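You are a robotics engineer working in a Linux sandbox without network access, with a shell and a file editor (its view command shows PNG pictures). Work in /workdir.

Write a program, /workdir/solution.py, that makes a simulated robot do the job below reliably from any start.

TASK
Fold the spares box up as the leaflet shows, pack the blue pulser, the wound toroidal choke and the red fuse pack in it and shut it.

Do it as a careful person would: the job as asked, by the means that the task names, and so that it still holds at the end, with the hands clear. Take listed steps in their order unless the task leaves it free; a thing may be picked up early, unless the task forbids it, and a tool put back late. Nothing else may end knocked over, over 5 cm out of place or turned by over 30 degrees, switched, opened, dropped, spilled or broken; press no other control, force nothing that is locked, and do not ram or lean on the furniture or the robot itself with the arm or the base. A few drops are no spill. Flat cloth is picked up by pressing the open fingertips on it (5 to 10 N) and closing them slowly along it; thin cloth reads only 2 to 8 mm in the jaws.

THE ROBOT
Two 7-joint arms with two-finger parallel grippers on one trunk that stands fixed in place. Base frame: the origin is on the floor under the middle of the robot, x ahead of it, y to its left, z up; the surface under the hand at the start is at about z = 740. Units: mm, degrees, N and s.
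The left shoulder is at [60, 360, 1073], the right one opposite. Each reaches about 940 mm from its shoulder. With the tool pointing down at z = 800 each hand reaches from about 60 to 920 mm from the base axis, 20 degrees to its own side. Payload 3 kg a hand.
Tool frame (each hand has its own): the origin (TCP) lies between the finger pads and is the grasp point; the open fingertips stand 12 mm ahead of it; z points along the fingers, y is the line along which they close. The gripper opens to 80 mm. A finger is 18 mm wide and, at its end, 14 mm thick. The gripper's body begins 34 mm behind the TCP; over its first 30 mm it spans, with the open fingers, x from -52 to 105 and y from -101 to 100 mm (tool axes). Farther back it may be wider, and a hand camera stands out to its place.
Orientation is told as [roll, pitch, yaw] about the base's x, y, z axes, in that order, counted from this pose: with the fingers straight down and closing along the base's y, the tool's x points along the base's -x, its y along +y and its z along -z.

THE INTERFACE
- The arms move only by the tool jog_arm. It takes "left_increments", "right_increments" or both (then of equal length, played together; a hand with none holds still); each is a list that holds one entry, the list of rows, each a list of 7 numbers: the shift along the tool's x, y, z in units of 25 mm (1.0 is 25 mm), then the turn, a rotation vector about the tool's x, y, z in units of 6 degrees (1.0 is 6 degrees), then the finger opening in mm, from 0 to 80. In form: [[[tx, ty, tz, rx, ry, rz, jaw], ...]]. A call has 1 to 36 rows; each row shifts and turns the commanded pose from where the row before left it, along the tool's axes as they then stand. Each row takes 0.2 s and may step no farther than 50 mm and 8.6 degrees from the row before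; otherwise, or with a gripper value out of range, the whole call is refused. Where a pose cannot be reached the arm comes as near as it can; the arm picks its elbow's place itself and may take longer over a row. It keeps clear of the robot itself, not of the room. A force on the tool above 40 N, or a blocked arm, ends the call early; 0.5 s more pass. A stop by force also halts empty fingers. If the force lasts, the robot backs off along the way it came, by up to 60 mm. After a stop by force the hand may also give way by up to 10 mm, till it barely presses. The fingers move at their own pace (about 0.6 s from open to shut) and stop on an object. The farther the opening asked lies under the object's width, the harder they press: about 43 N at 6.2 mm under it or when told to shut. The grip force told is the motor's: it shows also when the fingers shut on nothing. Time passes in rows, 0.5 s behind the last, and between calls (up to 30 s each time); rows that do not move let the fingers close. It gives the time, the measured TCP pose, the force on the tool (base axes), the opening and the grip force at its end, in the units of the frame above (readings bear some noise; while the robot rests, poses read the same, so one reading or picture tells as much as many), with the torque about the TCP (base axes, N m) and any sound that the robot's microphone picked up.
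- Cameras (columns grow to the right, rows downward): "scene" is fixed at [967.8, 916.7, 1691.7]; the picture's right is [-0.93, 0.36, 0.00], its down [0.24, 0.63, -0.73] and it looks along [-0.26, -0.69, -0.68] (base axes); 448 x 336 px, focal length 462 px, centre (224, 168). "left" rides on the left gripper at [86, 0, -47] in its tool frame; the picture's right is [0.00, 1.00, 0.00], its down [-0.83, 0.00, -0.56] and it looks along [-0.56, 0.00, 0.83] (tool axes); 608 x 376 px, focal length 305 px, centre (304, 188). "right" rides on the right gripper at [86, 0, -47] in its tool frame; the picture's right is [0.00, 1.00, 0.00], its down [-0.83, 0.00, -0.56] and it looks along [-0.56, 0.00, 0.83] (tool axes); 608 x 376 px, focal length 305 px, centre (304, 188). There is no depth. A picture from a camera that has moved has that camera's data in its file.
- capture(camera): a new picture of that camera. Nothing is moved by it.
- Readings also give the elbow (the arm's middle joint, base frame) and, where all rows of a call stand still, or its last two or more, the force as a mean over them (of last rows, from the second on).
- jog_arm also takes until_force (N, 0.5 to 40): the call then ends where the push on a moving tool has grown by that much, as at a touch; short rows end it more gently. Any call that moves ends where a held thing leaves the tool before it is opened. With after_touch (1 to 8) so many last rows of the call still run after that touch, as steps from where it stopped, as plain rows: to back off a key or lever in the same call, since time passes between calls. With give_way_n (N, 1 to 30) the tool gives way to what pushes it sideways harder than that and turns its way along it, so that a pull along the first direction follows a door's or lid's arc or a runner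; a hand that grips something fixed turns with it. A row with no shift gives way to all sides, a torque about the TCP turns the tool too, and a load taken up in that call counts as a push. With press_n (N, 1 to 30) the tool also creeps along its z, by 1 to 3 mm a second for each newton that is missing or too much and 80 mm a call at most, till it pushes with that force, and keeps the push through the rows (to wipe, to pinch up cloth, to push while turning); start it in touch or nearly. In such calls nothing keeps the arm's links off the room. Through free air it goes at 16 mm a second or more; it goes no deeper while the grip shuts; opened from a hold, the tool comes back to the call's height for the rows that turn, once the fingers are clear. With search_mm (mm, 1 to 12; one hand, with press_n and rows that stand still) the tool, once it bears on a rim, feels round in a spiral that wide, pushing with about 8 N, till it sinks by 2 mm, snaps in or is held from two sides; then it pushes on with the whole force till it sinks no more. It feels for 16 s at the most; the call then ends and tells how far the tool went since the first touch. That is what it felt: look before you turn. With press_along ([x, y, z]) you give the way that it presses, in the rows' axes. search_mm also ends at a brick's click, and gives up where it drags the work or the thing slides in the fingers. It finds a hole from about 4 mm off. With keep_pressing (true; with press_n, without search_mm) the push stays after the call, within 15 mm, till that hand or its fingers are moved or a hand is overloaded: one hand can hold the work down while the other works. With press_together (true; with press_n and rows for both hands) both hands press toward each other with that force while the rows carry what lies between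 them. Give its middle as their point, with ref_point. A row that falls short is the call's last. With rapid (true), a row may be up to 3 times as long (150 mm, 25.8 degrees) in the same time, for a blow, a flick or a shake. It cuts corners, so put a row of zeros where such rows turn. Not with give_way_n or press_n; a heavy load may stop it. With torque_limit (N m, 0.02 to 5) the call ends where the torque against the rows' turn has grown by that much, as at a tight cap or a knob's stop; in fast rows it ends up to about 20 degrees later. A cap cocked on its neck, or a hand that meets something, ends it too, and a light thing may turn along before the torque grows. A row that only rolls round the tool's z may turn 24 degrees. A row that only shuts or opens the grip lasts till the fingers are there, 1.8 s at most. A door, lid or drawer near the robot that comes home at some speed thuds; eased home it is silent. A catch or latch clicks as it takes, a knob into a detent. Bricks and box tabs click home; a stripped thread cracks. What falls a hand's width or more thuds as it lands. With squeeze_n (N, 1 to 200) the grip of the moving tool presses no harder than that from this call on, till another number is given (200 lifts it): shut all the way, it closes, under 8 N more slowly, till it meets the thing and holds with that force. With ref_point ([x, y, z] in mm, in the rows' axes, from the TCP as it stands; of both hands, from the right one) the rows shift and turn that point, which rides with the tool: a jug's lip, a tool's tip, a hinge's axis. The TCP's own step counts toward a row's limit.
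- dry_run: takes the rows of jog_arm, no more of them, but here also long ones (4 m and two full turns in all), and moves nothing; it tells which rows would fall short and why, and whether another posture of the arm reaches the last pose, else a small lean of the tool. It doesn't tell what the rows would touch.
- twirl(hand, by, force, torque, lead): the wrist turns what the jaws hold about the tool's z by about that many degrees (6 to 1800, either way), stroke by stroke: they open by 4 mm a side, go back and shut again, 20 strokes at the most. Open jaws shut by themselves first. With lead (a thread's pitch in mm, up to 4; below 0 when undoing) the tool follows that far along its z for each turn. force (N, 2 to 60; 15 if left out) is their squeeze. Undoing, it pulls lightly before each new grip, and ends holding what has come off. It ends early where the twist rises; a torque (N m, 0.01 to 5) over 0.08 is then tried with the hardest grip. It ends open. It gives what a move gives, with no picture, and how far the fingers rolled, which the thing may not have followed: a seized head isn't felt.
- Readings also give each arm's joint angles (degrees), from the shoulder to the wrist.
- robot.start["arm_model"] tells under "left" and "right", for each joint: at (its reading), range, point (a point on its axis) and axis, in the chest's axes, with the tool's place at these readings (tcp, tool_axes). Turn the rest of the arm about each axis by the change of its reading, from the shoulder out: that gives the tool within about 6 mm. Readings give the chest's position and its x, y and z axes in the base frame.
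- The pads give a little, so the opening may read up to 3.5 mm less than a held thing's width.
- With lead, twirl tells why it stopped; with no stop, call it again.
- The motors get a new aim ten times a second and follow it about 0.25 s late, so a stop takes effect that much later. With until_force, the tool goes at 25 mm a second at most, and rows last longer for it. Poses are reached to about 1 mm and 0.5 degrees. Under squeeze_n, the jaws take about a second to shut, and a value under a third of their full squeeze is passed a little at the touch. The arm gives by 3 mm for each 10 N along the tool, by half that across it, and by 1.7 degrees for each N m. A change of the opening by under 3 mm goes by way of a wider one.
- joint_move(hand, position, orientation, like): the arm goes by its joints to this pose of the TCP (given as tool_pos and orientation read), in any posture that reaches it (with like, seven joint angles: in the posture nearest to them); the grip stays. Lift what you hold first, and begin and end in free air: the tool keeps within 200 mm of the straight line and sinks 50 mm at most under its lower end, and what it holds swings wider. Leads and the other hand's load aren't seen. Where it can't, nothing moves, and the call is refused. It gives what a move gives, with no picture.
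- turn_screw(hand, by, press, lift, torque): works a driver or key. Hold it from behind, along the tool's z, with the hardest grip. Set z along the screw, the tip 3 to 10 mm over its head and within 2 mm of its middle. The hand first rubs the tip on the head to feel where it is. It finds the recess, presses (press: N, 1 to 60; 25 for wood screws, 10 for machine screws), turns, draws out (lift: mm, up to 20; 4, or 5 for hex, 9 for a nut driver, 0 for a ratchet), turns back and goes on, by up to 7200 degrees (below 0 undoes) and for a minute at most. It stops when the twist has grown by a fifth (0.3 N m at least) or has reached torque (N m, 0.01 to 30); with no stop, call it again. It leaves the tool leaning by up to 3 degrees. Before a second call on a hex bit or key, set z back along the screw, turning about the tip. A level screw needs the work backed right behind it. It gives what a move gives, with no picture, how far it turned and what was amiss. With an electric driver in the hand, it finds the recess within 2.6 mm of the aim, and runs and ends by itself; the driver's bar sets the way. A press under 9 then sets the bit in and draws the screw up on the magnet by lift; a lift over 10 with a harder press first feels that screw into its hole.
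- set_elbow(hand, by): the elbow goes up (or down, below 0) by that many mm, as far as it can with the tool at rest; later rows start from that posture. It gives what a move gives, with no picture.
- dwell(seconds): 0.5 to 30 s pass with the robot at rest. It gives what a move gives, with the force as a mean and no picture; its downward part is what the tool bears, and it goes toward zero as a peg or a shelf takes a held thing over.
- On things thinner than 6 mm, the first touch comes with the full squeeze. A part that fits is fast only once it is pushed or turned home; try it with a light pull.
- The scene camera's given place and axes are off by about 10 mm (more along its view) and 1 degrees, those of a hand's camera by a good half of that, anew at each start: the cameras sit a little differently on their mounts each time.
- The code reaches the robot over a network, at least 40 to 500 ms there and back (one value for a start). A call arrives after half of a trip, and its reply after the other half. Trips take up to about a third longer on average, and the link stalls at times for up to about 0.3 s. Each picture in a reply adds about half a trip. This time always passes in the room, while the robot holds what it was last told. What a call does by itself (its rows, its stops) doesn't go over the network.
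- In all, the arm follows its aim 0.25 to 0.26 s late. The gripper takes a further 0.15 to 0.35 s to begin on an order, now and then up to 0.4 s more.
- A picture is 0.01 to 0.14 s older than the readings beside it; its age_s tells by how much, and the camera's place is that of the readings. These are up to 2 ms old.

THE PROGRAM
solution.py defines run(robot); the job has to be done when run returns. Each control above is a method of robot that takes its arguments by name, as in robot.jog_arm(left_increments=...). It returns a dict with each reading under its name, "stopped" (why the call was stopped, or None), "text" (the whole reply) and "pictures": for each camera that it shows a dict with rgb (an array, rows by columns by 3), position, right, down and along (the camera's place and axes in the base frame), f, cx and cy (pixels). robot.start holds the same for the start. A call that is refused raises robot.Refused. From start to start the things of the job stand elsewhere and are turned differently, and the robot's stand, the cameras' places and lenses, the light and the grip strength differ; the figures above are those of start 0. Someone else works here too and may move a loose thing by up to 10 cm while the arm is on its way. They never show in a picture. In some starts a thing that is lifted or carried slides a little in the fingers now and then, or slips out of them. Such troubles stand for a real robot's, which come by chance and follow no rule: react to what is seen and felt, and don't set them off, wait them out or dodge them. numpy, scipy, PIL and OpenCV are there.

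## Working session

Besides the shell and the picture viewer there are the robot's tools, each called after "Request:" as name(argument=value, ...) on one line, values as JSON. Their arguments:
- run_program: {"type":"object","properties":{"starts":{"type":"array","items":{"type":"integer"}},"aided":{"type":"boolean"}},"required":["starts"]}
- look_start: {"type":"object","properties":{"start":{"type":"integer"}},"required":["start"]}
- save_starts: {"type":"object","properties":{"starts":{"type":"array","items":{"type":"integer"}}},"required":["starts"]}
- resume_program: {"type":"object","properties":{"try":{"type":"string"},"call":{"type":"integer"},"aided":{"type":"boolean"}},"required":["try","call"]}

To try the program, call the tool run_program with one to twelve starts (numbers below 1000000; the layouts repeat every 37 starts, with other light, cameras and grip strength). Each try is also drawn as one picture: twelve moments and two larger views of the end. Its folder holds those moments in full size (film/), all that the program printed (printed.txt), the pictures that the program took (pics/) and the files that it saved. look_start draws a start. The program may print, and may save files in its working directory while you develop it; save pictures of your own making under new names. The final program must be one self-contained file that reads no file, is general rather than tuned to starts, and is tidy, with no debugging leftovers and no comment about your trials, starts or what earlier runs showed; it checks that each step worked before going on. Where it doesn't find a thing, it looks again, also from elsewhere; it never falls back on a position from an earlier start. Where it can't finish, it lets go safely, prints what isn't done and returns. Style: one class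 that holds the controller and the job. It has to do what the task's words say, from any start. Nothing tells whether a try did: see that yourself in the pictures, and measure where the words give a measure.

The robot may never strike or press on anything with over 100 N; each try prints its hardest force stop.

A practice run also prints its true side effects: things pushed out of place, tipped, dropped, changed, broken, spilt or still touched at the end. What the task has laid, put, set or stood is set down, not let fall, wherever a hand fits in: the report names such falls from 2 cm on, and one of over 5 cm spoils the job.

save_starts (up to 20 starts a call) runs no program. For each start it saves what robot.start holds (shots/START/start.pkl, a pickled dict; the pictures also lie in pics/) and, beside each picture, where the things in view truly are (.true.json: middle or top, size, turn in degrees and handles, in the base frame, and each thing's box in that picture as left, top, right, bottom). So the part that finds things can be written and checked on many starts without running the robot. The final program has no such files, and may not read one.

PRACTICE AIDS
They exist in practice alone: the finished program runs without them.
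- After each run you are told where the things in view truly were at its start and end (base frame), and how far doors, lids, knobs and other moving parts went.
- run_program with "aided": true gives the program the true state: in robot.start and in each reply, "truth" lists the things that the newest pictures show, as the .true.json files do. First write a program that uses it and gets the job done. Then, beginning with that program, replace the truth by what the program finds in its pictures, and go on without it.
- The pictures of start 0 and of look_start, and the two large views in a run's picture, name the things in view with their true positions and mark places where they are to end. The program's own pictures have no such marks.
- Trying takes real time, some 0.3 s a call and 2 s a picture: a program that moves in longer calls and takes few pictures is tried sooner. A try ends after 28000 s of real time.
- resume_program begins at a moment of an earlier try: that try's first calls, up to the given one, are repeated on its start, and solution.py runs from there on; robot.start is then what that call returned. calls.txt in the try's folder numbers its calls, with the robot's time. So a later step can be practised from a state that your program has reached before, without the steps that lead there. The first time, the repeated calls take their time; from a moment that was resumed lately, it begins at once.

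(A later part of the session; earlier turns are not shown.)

```bash
cd /workdir && grep -l "left the tool" runs/*/* 2>/dev/null | grep -v solution.py | head -40; ls runs/159_start468/pics | grep png | tail -22 | tr '\n' ' '; echo; ls runs/170_start503/pics | grep png | tail -36 | tr '\n' ' '; sed -n 351,407p solution.py
```

```text
runs/046_start6/log.txt
runs/089_start22/log.txt
runs/092_start2/log.txt
runs/092_start24/log.txt
runs/092_start4/log.txt
runs/095_start51/log.txt
runs/097_start63/log.txt
runs/103_start115/log.txt
runs/103_start136/log.txt
runs/103_start146/log.txt
runs/108_start154/log.txt
runs/108_start156/log.txt
runs/108_start160/log.txt
runs/109_start188/log.txt
runs/109_start203/log.txt
runs/109_start210/log.txt
runs/115_start231/log.txt
runs/115_start262/log.txt
runs/115_start267/log.txt
runs/115_start278/log.txt
runs/115_start294/log.txt
runs/117_start297/log.txt
runs/117_start303/log.txt
runs/117_start306/log.txt
runs/118_start278/log.txt
runs/118_start303/log.txt
runs/125_start297/log.txt
runs/126_start277/log.txt
runs/126_start281/log.txt
runs/126_start285/log.txt
runs/135_start260/log.txt
runs/135_start262/log.txt
runs/135_start267/log.txt
runs/135_start280/log.txt
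runs/136_start270/log.txt
runs/136_start278/log.txt
runs/136_start295/log.txt
runs/144_start403/log.txt
runs/145_start392/log.txt
runs/145_start396/log.txt
251_right.png 261_right.png 263_left.png 264_right.png 265_scene.png 268_right.png 277_right.png 279_left.png 280_right.png 281_scene.png 285_right.png 294_left.png 295_right.png 296_scene.png 298_right.png 307_right.png 309_left.png 310_right.png 311_scene.png 328_left.png 329_right.png 330_scene.png 
183_right.png 203_left.png 204_right.png 217_left.png 218_right.png 222_left.png 223_right.png 233_left.png 234_right.png 235_scene.png 245_right.png 256_left.png 257_right.png 258_scene.png 260_right.png 274_right.png 277_left.png 278_right.png 279_scene.png 285_right.png 295_left.png 296_right.png 297_scene.png 300_right.png 313_right.png 315_left.png 316_right.png 317_scene.png 333_left.png 347_left.png 349_left.png 350_right.png 351_scene.png 368_left.png 369_right.png 370_scene.png     def jog(self, tracks, **options):
        rows = {hand + '_increments': self.increments(self.aim[hand], poses) for hand, poses in tracks.items()}
        self.reading = self.robot.jog_arm(**rows, **options)
        self.aim.update({hand: poses[-1].copy() for hand, poses in tracks.items()})
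        text = self.reading['text']
        if self.reading['stopped'] or 'out of reach' in text:
            for hand in HANDS:
                self.aim[hand][:6] = self.measured(hand)[:6]
        return text

    def move(self, paths, resumes=2, **options):
        """Leads the hands through their waypoints together, going on after a passing jolt. Returns what was told."""
        tracks = {hand: self.interpolate(hand, waypoints) for hand, waypoints in paths.items()}
        told = ''
        while any(tracks.values()):
            rows = max(map(len, tracks.values()))
            tracks = {hand: poses + poses[-1:] * (rows - len(poses)) for hand, poses in tracks.items()}
            before = {hand: self.aim[hand].copy() for hand in HANDS}
            call = {hand: poses[:CALL_ROWS] for hand, poses in tracks.items()}
            text = self.jog(call, **options)
            told += text
            stop = self.reading['stopped'] or ''
            short = [hand for hand, poses in call.items() if np.linalg.norm((poses[-1] - self.aim[hand])[:3]) > 6]
            if not stop and not short:
                tracks = {hand: poses[CALL_ROWS:] for hand, poses in tracks.items()}
                continue
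            wound_up = re.search('(left|right) hand out of reach.*joint [13][, 0-9]* at its end', text)
            if resumes and re.search('the other arm|arm on something outside', text):
                for hand in HANDS:
                    self.raise_elbow(hand, -30, 400 if 'the other arm' in text else 40)
            elif resumes and not stop and wound_up:
                self.reading = self.robot.set_elbow(hand=wound_up.group(1), by=-50)
                if self.aim[wound_up.group(1)][2] > TABLE + 75:
                    self.untwist(wound_up.group(1))
            elif not resumes or not stop:
                raise InterruptedError(stop.split(';')[0] or 'a hand could not reach its place')
            resumes, options = resumes - 1, {}
            row = re.search(r'row (\d+)', stop or text)
            done = max(0, (int(row.group(1)) if row else min(rows, CALL_ROWS)) - 2)
            for hand in HANDS:
                rest = ([before[hand]] + tracks[hand])[done:] if hand in tracks else [before[hand]]
                tracks[hand] = [self.aim[hand] + (rest[0] - self.aim[hand]) * i / 4 for i in (1, 2, 3)] + rest
        return told

    def go(self, hand, *waypoints, **options):
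        return self.move({hand: waypoints}, **options)

    def travel(self, hand, *waypoints):
        """Moves a hand through free air. Near the shoulder the elbow swings out, so it is put back every few rows."""
        poses = self.interpolate(hand, waypoints)
        while poses:
            rows = 3 if min(self.stretch(hand, pose) for pose in poses[:12]) < 480 else 12
            self.go(hand, *map(self.waypoint, poses[:rows]), resumes=0)
            poses = poses[rows:]
            if self.aim[hand][2] > TABLE + 125:
                self.untwist(hand)
```

```bash
cd /workdir && grep -l "left the tool" runs/*/log.txt | wc -l; f=runs/135_start262/log.txt; grep -n -B3 -A6 "left the tool" $f | cut -c1-260 | head -40
```

```text
41
103-#107 roll_front t280 A[-19.6 115.2  80.8] F[0 0 1] w61 | box=[0 0]-0t0 LB=89 RB=88 WT=59 IW=120
104-#108 roll_front t281 B[  5.4 -75.7  11.6] F[ 0 -7 18] w9 | 
105-#109 roll_front t285 B[  4.8 -68.1   6.6] F[  1 -11  28] w12 | box=[-1  7]1t0 WT=69 IW=108
106:#110 roll_front t286 B[  5.1 -67.7   6.9] F[-1 -1  5] w9 | box=[0 8]1t1 IW=111 // stopped in row 2 (right hand): the held thing left the tool; the commanded pose is now the measured one
107-#111 roll_front t288 B[  4.8 -72.    6.8] F[ 0  3 10] w9 A[-19.7 114.3  80.6] F[0 1 0] w61 | box=[0 5]-0t1
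108-#112 roll_front t290 B[  5.2 -73.3   7.1] F[ 1  3 10] w9 | box=[0 2]1t1
109-#113 roll_front t293 B[  5.  -66.8   4.9] F[  2 -10  32] w13 | box=[-1  7]1t0 WT=87 IW=93 // heard: click, click
110:#114 roll_front t294 B[  5.8 -67.1   4.9] F[-1 -1  3] w9 | box=[0 9]1t1 WT=89 // stopped in row 3 (right hand): the held thing left the tool; the commanded pose is now the measured one
111-#115 roll_front t296 B[  4.3 -72.9   5. ] F[1 3 7] w9 A[-19.7 115.6  79.9] F[-1  0 -1] w61 | box=[-1  3]1t1
112-#116 roll_front t299 B[  4.8 -75.5   8.3] F[1 0 0] w70 | box=[-1  0]1t0 WT=87
113-#117 roll_front t303 B[  4.4 -75.2  54.4] F[1 0 0] w0 | 
114-#118 bear_on t305 B[  4.4 -73.7  51.2] F[ 1 -9 22] w0 | box=[-1  1]1t0
115-#119 bear_on t307 B[  4.5 -73.5  51.2] F[  1 -10  27] w0 | 
116-#120 bear_on t309 B[  4.5 -73.2  51. ] F[  2 -12  31] w0 | 
--
186-#191 travel t480 A[126.8  31.8  98.3] F[ 0  0 -1] w70 | 
187-#192 travel t483 A[126.8  30.8  97.3] F[0 1 0] w70 | el=-3
188-#193 travel t485 A[126.2  31.6  25.9] F[ 0  0 -1] w70 | 
189:#194 transfer t487 A[126.8  31.8  11.2] F[1 0 1] w58 |  // stopped in row 7 (left hand): the held thing left the tool; the commanded pose is now the measured one
190-fetching the blue pulser: a hand was stopped
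191-#195 let_go t488 A[126.6  31.6  11.5] F[ 0 -1  1] w56 |  // stopped in row 3 (left hand): the force on the tool changed by as much as was asked; the commanded pose now lies on the row's line, as far along as the tool got
192-#196 let_go t490 A[126.6  31.6  11.5] F[0 0 0] w72 | 
193-#197 let_go t492 B[ 255.  -150.9  506.9] F[ 0  0 -1] w70 | 
194-#198 rise t494 A[125.2  32.  129. ] F[ 0 -1 -1] w72 | 
195-#200 fit // q0.69 err[ 0.3 -0.6  0.1] 
--
238-#242 travel t591 B[159.8 189.   79.2] F[ 0 -1  0] w77 | 
239-#243 pick t592 B[167.3 191.9  34.6] F[ 0  0 -1] w77 | 
240-#244 pick t594 B[172.  195.    2.7] F[-1  0  1] w77 | 
241:#245 pick t596 B[171.8 195.    2.7] F[ 0 -1  0] w41 |  // stopped in row 3 (right hand): the held thing left the tool; the commanded pose is now the measured one
242-packing the wound toroidal choke: a hand was stopped
243-#246 let_go t598 A[-375.6  156.9  298.1] F[ 1  0 -1] w69 | 
244-#247 let_go t600 B[171.8 195.    2.7] F[0 0 0] w70 | 
245-#248 rise t602 B[173.1 195.3 200.2] F[0 0 0] w70 | 
246-#251 fit q0.84 err[ 0.6 -0.1  0.2] 
247-#251 part choke True [-0.5  1.   1. ]  least0.86
```

```bash
cd /workdir && grep -H "left the tool" runs/*/log.txt | grep -v "roll_front\|curl_front" | sed 's/runs\///; s/\/log.txt//; s/the held thing.*//; s/stopped in//' | cut -c1-170
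```

```text
046_start6:#94 station t222 A[-18.9 117.4 128.9] F[ 0 -2 -1] w50 B[   0.7 -144.3  130.6] F[ 1 -3  0] w29 | box=[  3 -84]0t15 FW=88 WT=78 IW=75 //  row 7 (right hand): 
089_start22:#191 travel t490 B[190.9  55.5  67.7] F[0 0 0] w0 |  //  row 4 (right hand): 
092_start2:#247 travel t678 B[146.9  27.   66.5] F[-1  1  1] w0 |  //  row 8 (right hand): 
095_start51:#195 travel t518 B[226.9 263.4  72.1] F[1 1 0] w0 |  //  row 4 (right hand): 
095_start51:#220 travel t559 B[136.1 134.5  75.9] F[ 0 -1  0] w0 |  //  row 4 (right hand): 
097_start63:#207 travel t527 B[160.  148.5  77.2] F[0 0 1] w0 |  //  row 3 (right hand): 
103_start115:#211 travel t511 B[181.  153.5  82.9] F[0 1 0] w0 |  //  row 3 (right hand): 
103_start115:#254 travel t566 B[185.6 166.1  83.9] F[-1 -1  2] w0 |  //  row 2 (right hand): 
103_start146:#232 travel t576 B[195.9 194.7  88.2] F[ 0  0 -1] w0 |  //  row 3 (right hand): 
108_start154:#285 transfer t664 B[25.8 40.8 10.8] F[ 1  0 -1] w35 |  //  row 6 (right hand): 
108_start156:#251 travel t595 B[178.6 113.7  83.9] F[0 0 1] w0 |  //  row 7 (right hand): 
108_start160:#179 travel t421 A[168.  141.   87.9] F[ 0 -1  0] w0 |  //  row 9 (left hand): 
109_start188:#328 travel t713 B[159.8  15.7  82.3] F[-1  1  0] w0 | er=-2 //  row 2 (right hand): 
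109_start203:#190 travel t479 B[129.7 114.9  88.5] F[0 0 1] w0 |  //  row 9 (right hand): 
115_start231:#226 travel t513 B[134.4 111.8  84.6] F[ 0 -1  0] w0 |  //  row 7 (right hand): 
115_start267:#270 travel t576 B[187.9 -14.1  80.3] F[ 0 -1  0] w0 |  //  row 3 (right hand): 
115_start278:#247 travel t630 B[111.4 110.1  91.4] F[-1 -1  0] w0 |  //  row 1 (right hand): 
115_start294:#222 transfer t524 B[23.6 41.2 11.3] F[-1  0  0] w35 |  //  row 7 (right hand): 
117_start306:#228 travel t505 B[300.7 378.6  83.4] F[ 1 -1 -2] w0 |  //  row 3 (right hand): 
118_start278:#256 transfer t658 B[25.2 42.7 12.1] F[0 0 1] w34 |  //  row 7 (right hand): 
125_start297:#15 travel t563 B[109.8  96.1 101.5] F[0 0 0] w0 | FW=89 // heard: thud //  row 3 (right hand): 
135_start262:#194 transfer t487 A[126.8  31.8  11.2] F[1 0 1] w58 |  //  row 7 (left hand): 
135_start262:#245 pick t596 B[171.8 195.    2.7] F[ 0 -1  0] w41 |  //  row 3 (right hand): 
135_start267:#274 travel t584 B[191.8 -13.7  85.2] F[0 1 0] w0 |  //  row 3 (right hand): 
136_start270:#232 travel t529 A[176.7 301.5  92.5] F[ 0 -2  0] w0 |  //  row 7 (left hand): 
136_start278:#254 transfer t662 B[26.2 41.6  9.3] F[0 0 1] w35 |  //  row 7 (right hand): 
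144_start403:#133 press_tabs t347 B[  7.  -68.8   4.7] F[0 0 2] w9 | box=[2 8]1t0 //  row 2 (right hand): 
145_start392:#212 travel t543 B[369.5 231.   86.7] F[-2  1  2] w0 |  //  row 3 (right hand): 
145_start396:#195 travel t529 B[269.  227.2  85.8] F[0 0 0] w0 |  //  row 9 (right hand): 
```

```bash
cd /workdir && cat > /tmp/sheet.py <<'E'
import glob,sys,numpy as np
from PIL import Image, ImageDraw
runs=sorted(glob.glob('runs/169_*')+glob.glob('runs/170_*')+glob.glob('runs/171_*'))
w,h=300,186
W=Image.new('RGB',(w*6,h*6))
for i,r in enumerate(runs):
    fs=[f for f in sorted(glob.glob(r+'/pics/*.png')) if 'scene' not in f][-8:-2]
    def score(f):
        a=np.asarray(Image.open(f).convert('RGB')).astype(float); R,G,B=a[...,0],a[...,1],a[...,2]
        blue=((B>1.6*R+10)&(B>1.25*G)).sum(); red=((R>2.3*G)&(R>2.3*B)&(R>70)).sum(); green=((G>1.15*R)&(G>1.4*B)&(G>40)).sum()
        return min(blue/1000,red/400,green/120)
    f=max(fs,key=score)
    im=Image.open(f).convert('RGB').resize((w,h),Image.LANCZOS); ImageDraw.Draw(im).text((3,3),r[-3:],fill=(255,0,255))
    W.paste(im,(w*(i%6),h*(i//6)))
W.save('pics/packed_sheet.png')
E
python3 /tmp/sheet.py
```

```text
(no output)
```

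View /workdir/pics/packed_sheet.png

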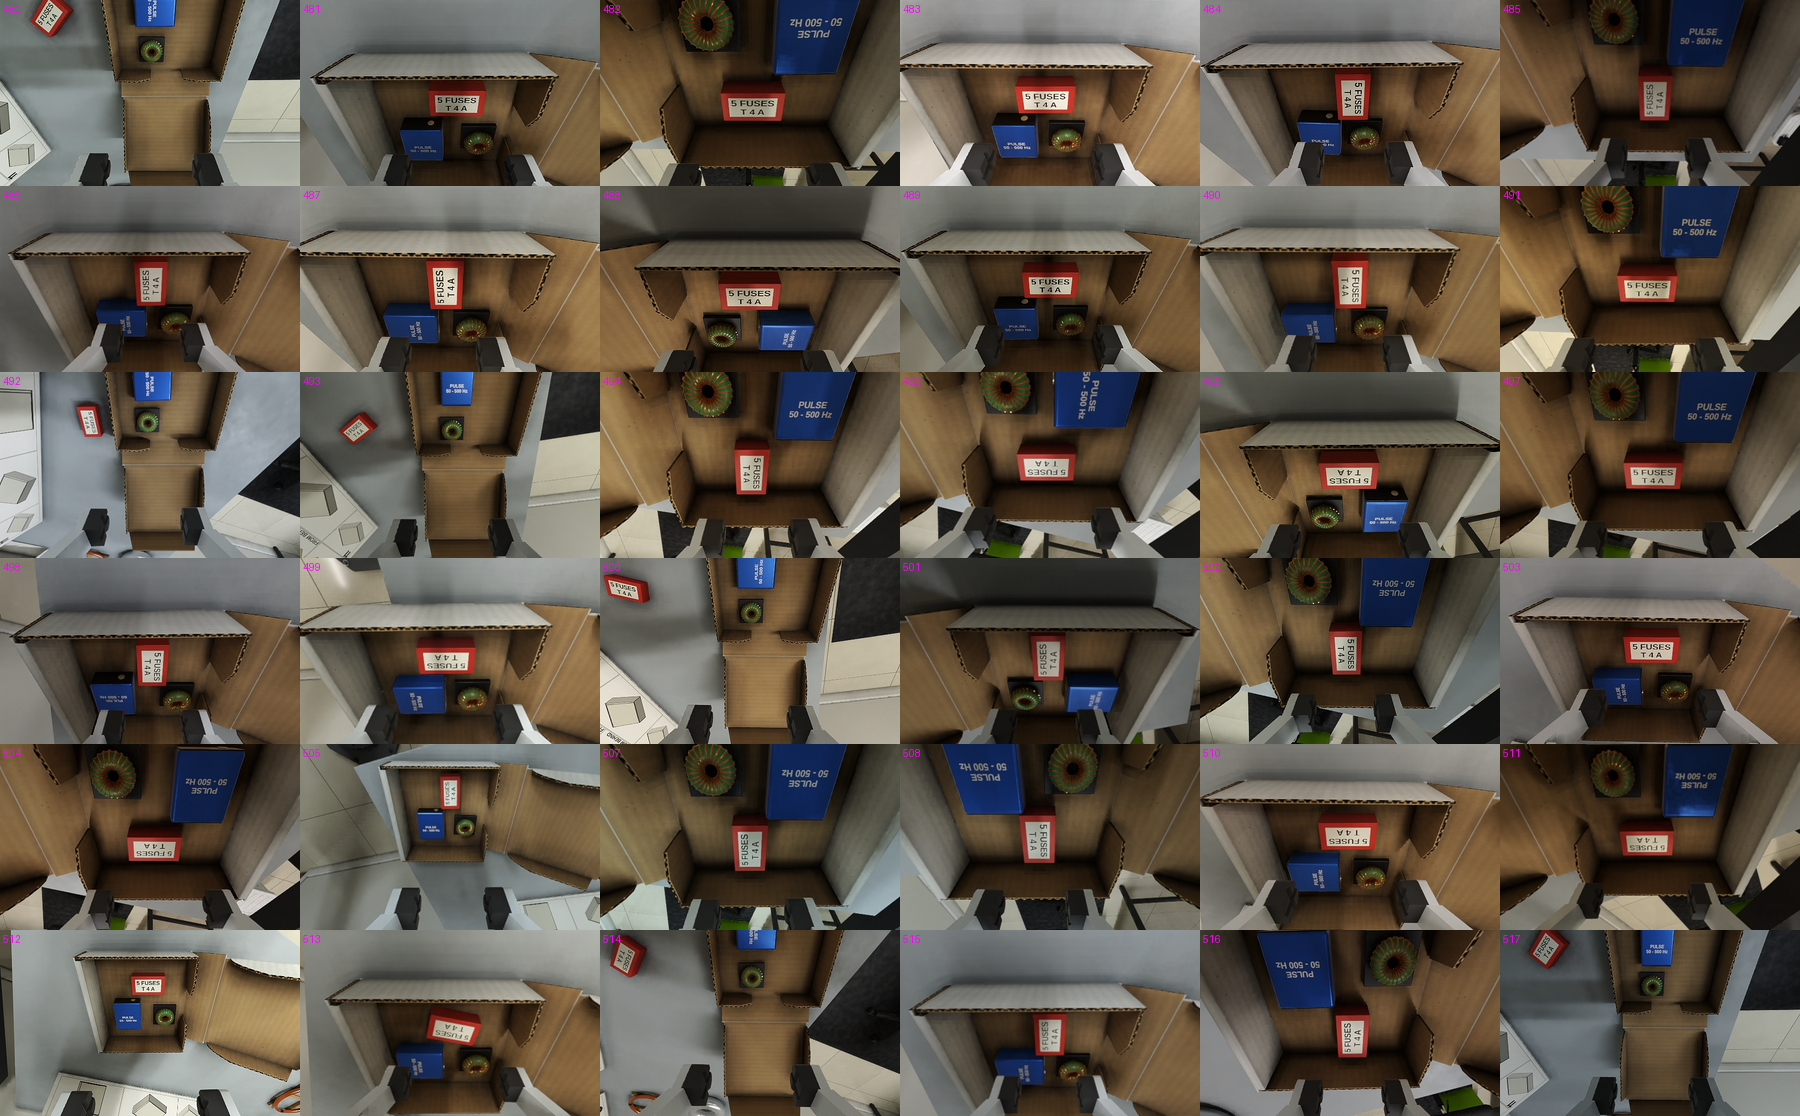

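```bash
cd /workdir && cat > /tmp/sheet2.py <<'E'
import glob
from PIL import Image, ImageDraw
w,h=300,186
W=Image.new('RGB',(w*6,h*4))
def put(f,i,label):
    im=Image.open(f).convert('RGB').resize((w,h),Image.LANCZOS); ImageDraw.Draw(im).text((3,3),label+' '+f.split('/')[-1][:3],fill=(255,0,255)); W.paste(im,(w*(i%6),h*(i//6)))
for i,s in enumerate((480,492,493,500,514,517)):
    r=sorted(glob.glob(f'runs/*_start{s}'))[-1]
    fs=[f for f in sorted(glob.glob(r+'/pics/*.png')) if 'scene' not in f]
    put(fs[-5],i,str(s))
for j,s in enumerate((481,484,503)):
    r=sorted(glob.glob(f'runs/*_start{s}'))[-1]
    fs=sorted(glob.glob(r+'/pics/*scene.png'))[1:7]
    for i,f in enumerate(fs): put(f,6*(j+1)+i,str(s))
W.save('pics/packed_sheet2.png')
E
python3 /tmp/sheet2.py; sed -n '1,92p' solution.py; sed -n '1400,1417p' solution.py; grep -n "#" solution.py | sed -n '1,200p' | awk -F'#' '{print $2}' | grep -i "start\|run\|trial\|debug\|earlier\|todo"; grep -n "open(\|truth\|imwrite\|\.save\|pickle" solution.py; awk 'length>120' solution.py | wc -l
```

```text
"""Folds the spares box up, packs the three parts into it and shuts it.

The job is planned in the box frame: its origin lies on the table under the middle of the box's
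floor, y points to the lid and z up. The "lid hand" works from the +y and -x sides and the "tray
hand" from the -y and +x sides; x is mirrored where that keeps the arms from crossing.

A hand's pose is [x, y, z, az, lx, ly, jaw]: the point between the fingertips, the azimuth of its
camera, the lean of its wrist toward x and y, and the opening. Units are mm, degrees and N.
"""
import contextlib
import itertools
import re

import cv2
import numpy as np
from scipy.optimize import differential_evolution
from scipy.spatial.transform import Rotation

HANDS = ('left', 'right')
CAMERAS = (*HANDS, 'scene')
BACKDROP, INNER_FACE, OUTER_FACE = range(3)
FINGER_ROW = 284  # the fingers fill a hand's picture from here down
GOOD_FIT, POOR_FIT = .66, .55  # shares of the box's edges that the pictures bear out
CAMERA_SPREAD = (5, 5, 5, .7, .7, .7, 2.5)
POSE = ('x', 'y', 'z', 'az', 'lx', 'ly', 'jaw')
CALL_ROWS = 36
TABLE = 740.0
SHOULDER = {'left': np.array([60., 360, 1073]), 'right': np.array([60., -360, 1073])}
MID_ROLL = -45.0  # the middle of the last joint's range
MID_AZIMUTH = {'left': 97., 'right': 263.}  # a camera's azimuth at that roll, with the hand over the box
UPPER_ARM, FOREARM = 327.0, 393.0
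ELBOW_CRANKS = (14.3, 12.5)  # angles by which the elbow lies off the axes of the upper arm and the forearm
ARM_FOLDED, ARM_CRAMPED, ARM_SPAN = 235.0, 275.0, 708.0  # from shoulder to wrist: least, least with ease and most
ARM_GIVE = .38  # mm for each newton
LEAST_ELBOW_Y = -400.0  # the wall may be close behind the right shoulder
HIGH_Z = 260.0  # fingertips at this height keep the gripper above the leaflet
PARKING = {'left': ((430, 340, 1040), (440, 430, 1040)), 'right': ((470, -170, 1030), (530, -260, 1250))}
HOVER = 76.0  # height over a grasp from which the last look is taken
FINGER = 9.0  # half a finger's width
FINGER_END = 14.0  # a fingertip's thickness
SKIM = 0.9  # height at which a fingertip meets the edge of flat card

# The blank's creases, and the widths of the panels beyond them.
SIDE_X, SIDE_WIDTH = 81.5, 48.3
WING_X, WING_WIDTH = 77.0, 39.5
FLAP_Y, FLAP_WIDTH = 275.2, 39.8
EAR_Y, WALL_Y, TOP_Y, INNER_Y = 75.7, 79.1, 127.2, 133.8
CARD = 3.0

# Each panel's parent, outward azimuth and outline from its crease on. Only the half at +x is given.
HALF_BLANK = {
    'floor': (None, 90, [(SIDE_X, -WALL_Y), (SIDE_X, WALL_Y)]),
    'front wall': ('floor', -90, [(83, -WALL_Y), (83, -TOP_Y)]),
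    'wall top': ('front wall', -90, [(78.5, -TOP_Y), (78.5, -INNER_Y)]),
    'inner wall': ('wall top', -90, [(78.5, -INNER_Y), (75.5, -180)]),
    'back wall': ('floor', 90, [(SIDE_X, WALL_Y), (SIDE_X, TOP_Y)]),
    'lid': ('back wall', 90, [(WING_X, TOP_Y), (WING_X, FLAP_Y)]),
    'flap': ('lid', 90, [(72, FLAP_Y), (61, 315)]),
    '{} side': ('floor', 0, [(SIDE_X, -EAR_Y), (129.8, -EAR_Y), (129.8, EAR_Y), (SIDE_X, EAR_Y)]),
    '{} front ear': ('{} side', -90, [(84.7, -EAR_Y), (84.7, -135), (118, -135), (127.8, -116), (127.8, -EAR_Y)]),
    '{} back ear': ('{} side', 90, [(84.7, EAR_Y), (84.7, 131), (118, 131), (127.8, 112), (127.8, EAR_Y)]),
    '{} wing': ('lid', 0, [(WING_X, 132), (92, 137), (105, 152), (116.5, 174), (116.5, 254), (WING_X, 270)]),
}

FRONT, BACK = ('front wall', 'wall top', 'inner wall'), ('back wall', 'lid', 'flap')

# The angles at which a panel may come to rest.
RANGES = {'floor': (0, 0), 'side': (0, 115), 'front ear': (-45, 115), 'back ear': (-45, 115),
          'front wall': (0, 93), 'wall top': (0, 95), 'inner wall': (0, 125),
          'back wall': (0, 92), 'lid': (-5, 120), 'wing': (0, 125), 'flap': (0, 110)}

# Size of each part, and its place in the box with the camera's azimuth there.
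PULSER, CHOKE, FUSES = 'blue pulser', 'wound toroidal choke', 'red fuse pack'
PARTS = {PULSER: (46, 55, 21), CHOKE: (42, 42, 20), FUSES: (52, 30, 20)}
PLACES = {PULSER: (20, -25, -90), CHOKE: (26, 41, -90), FUSES: (-39, 12, 180)}

# The ways in which a part can lie, as rotation vectors.
FLAT = (0, 0, 0)
ON_A_SIDE = [(90, 0, 0), (0, 90, 0)]
TIPPED = {PULSER: ON_A_SIDE, CHOKE: [(104, 0, 0), (-104, 0, 0), (180, 0, 0)], FUSES: ON_A_SIDE}

# The leaflet's printed face, from the middle of its foot; it leans back toward +y.
LEAFLET = np.array([(-210, 0, 0), (210, 0, 0), (210, 134, 265), (-210, 134, 265)], float)

# The gripper's body, its camera and the wrist: spans in the tool's x and y and in height over the fingertips.
HAND_BOXES = [((-27, 27), (-100, 100), (46, 115)),
              ((-52, 105), (-25, 25), (52, 100)),
              ((-52, 52), (-52, 52), (115, 280))]


def vec(*values):
    return np.array(values, float)
    # ------------------------------------------------------------------ the job

    def run(self):
        to_do = {'finding the things': self.find_all, 'folding the tray': self.fold_tray,
                 'folding the lid': self.fold_lid, 'packing the parts': self.pack, 'shutting the box': self.shut}
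        try:
            for name, stage in list(to_do.items()):
                stage()
                del to_do[name]
        except (RuntimeError, InterruptedError, self.robot.Refused) as trouble:
            print(f'Stopped, since {trouble}. Not done: {", ".join(to_do)}.')
            with contextlib.suppress(InterruptedError, self.robot.Refused):
                self.let_go()
                self.rise()


def run(robot):
    BoxPacker(robot).run()
 it has been rolled over before and has sprung back
 a lid that has sprung open is first pushed at its foot, lest its wings catch on the ears
0
```

View /workdir/pics/packed_sheet2.png

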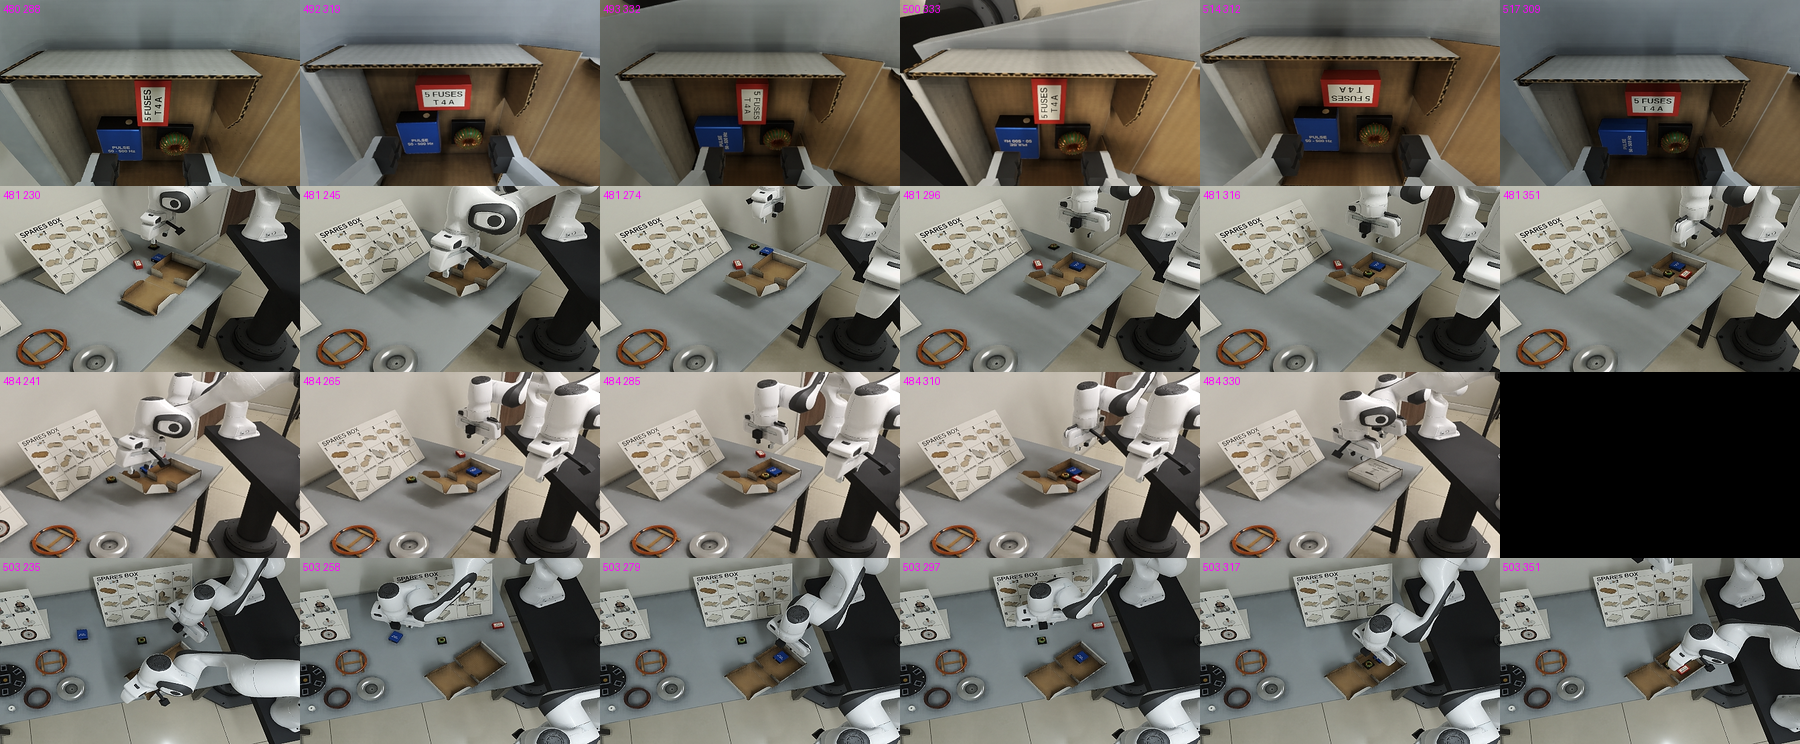

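```bash
cd /workdir && cmp solution.py runs/171_start517/solution.py && cmp solution.py runs/169_start480/solution.py && echo "same file as tried"
```

```text
same file as tried
```

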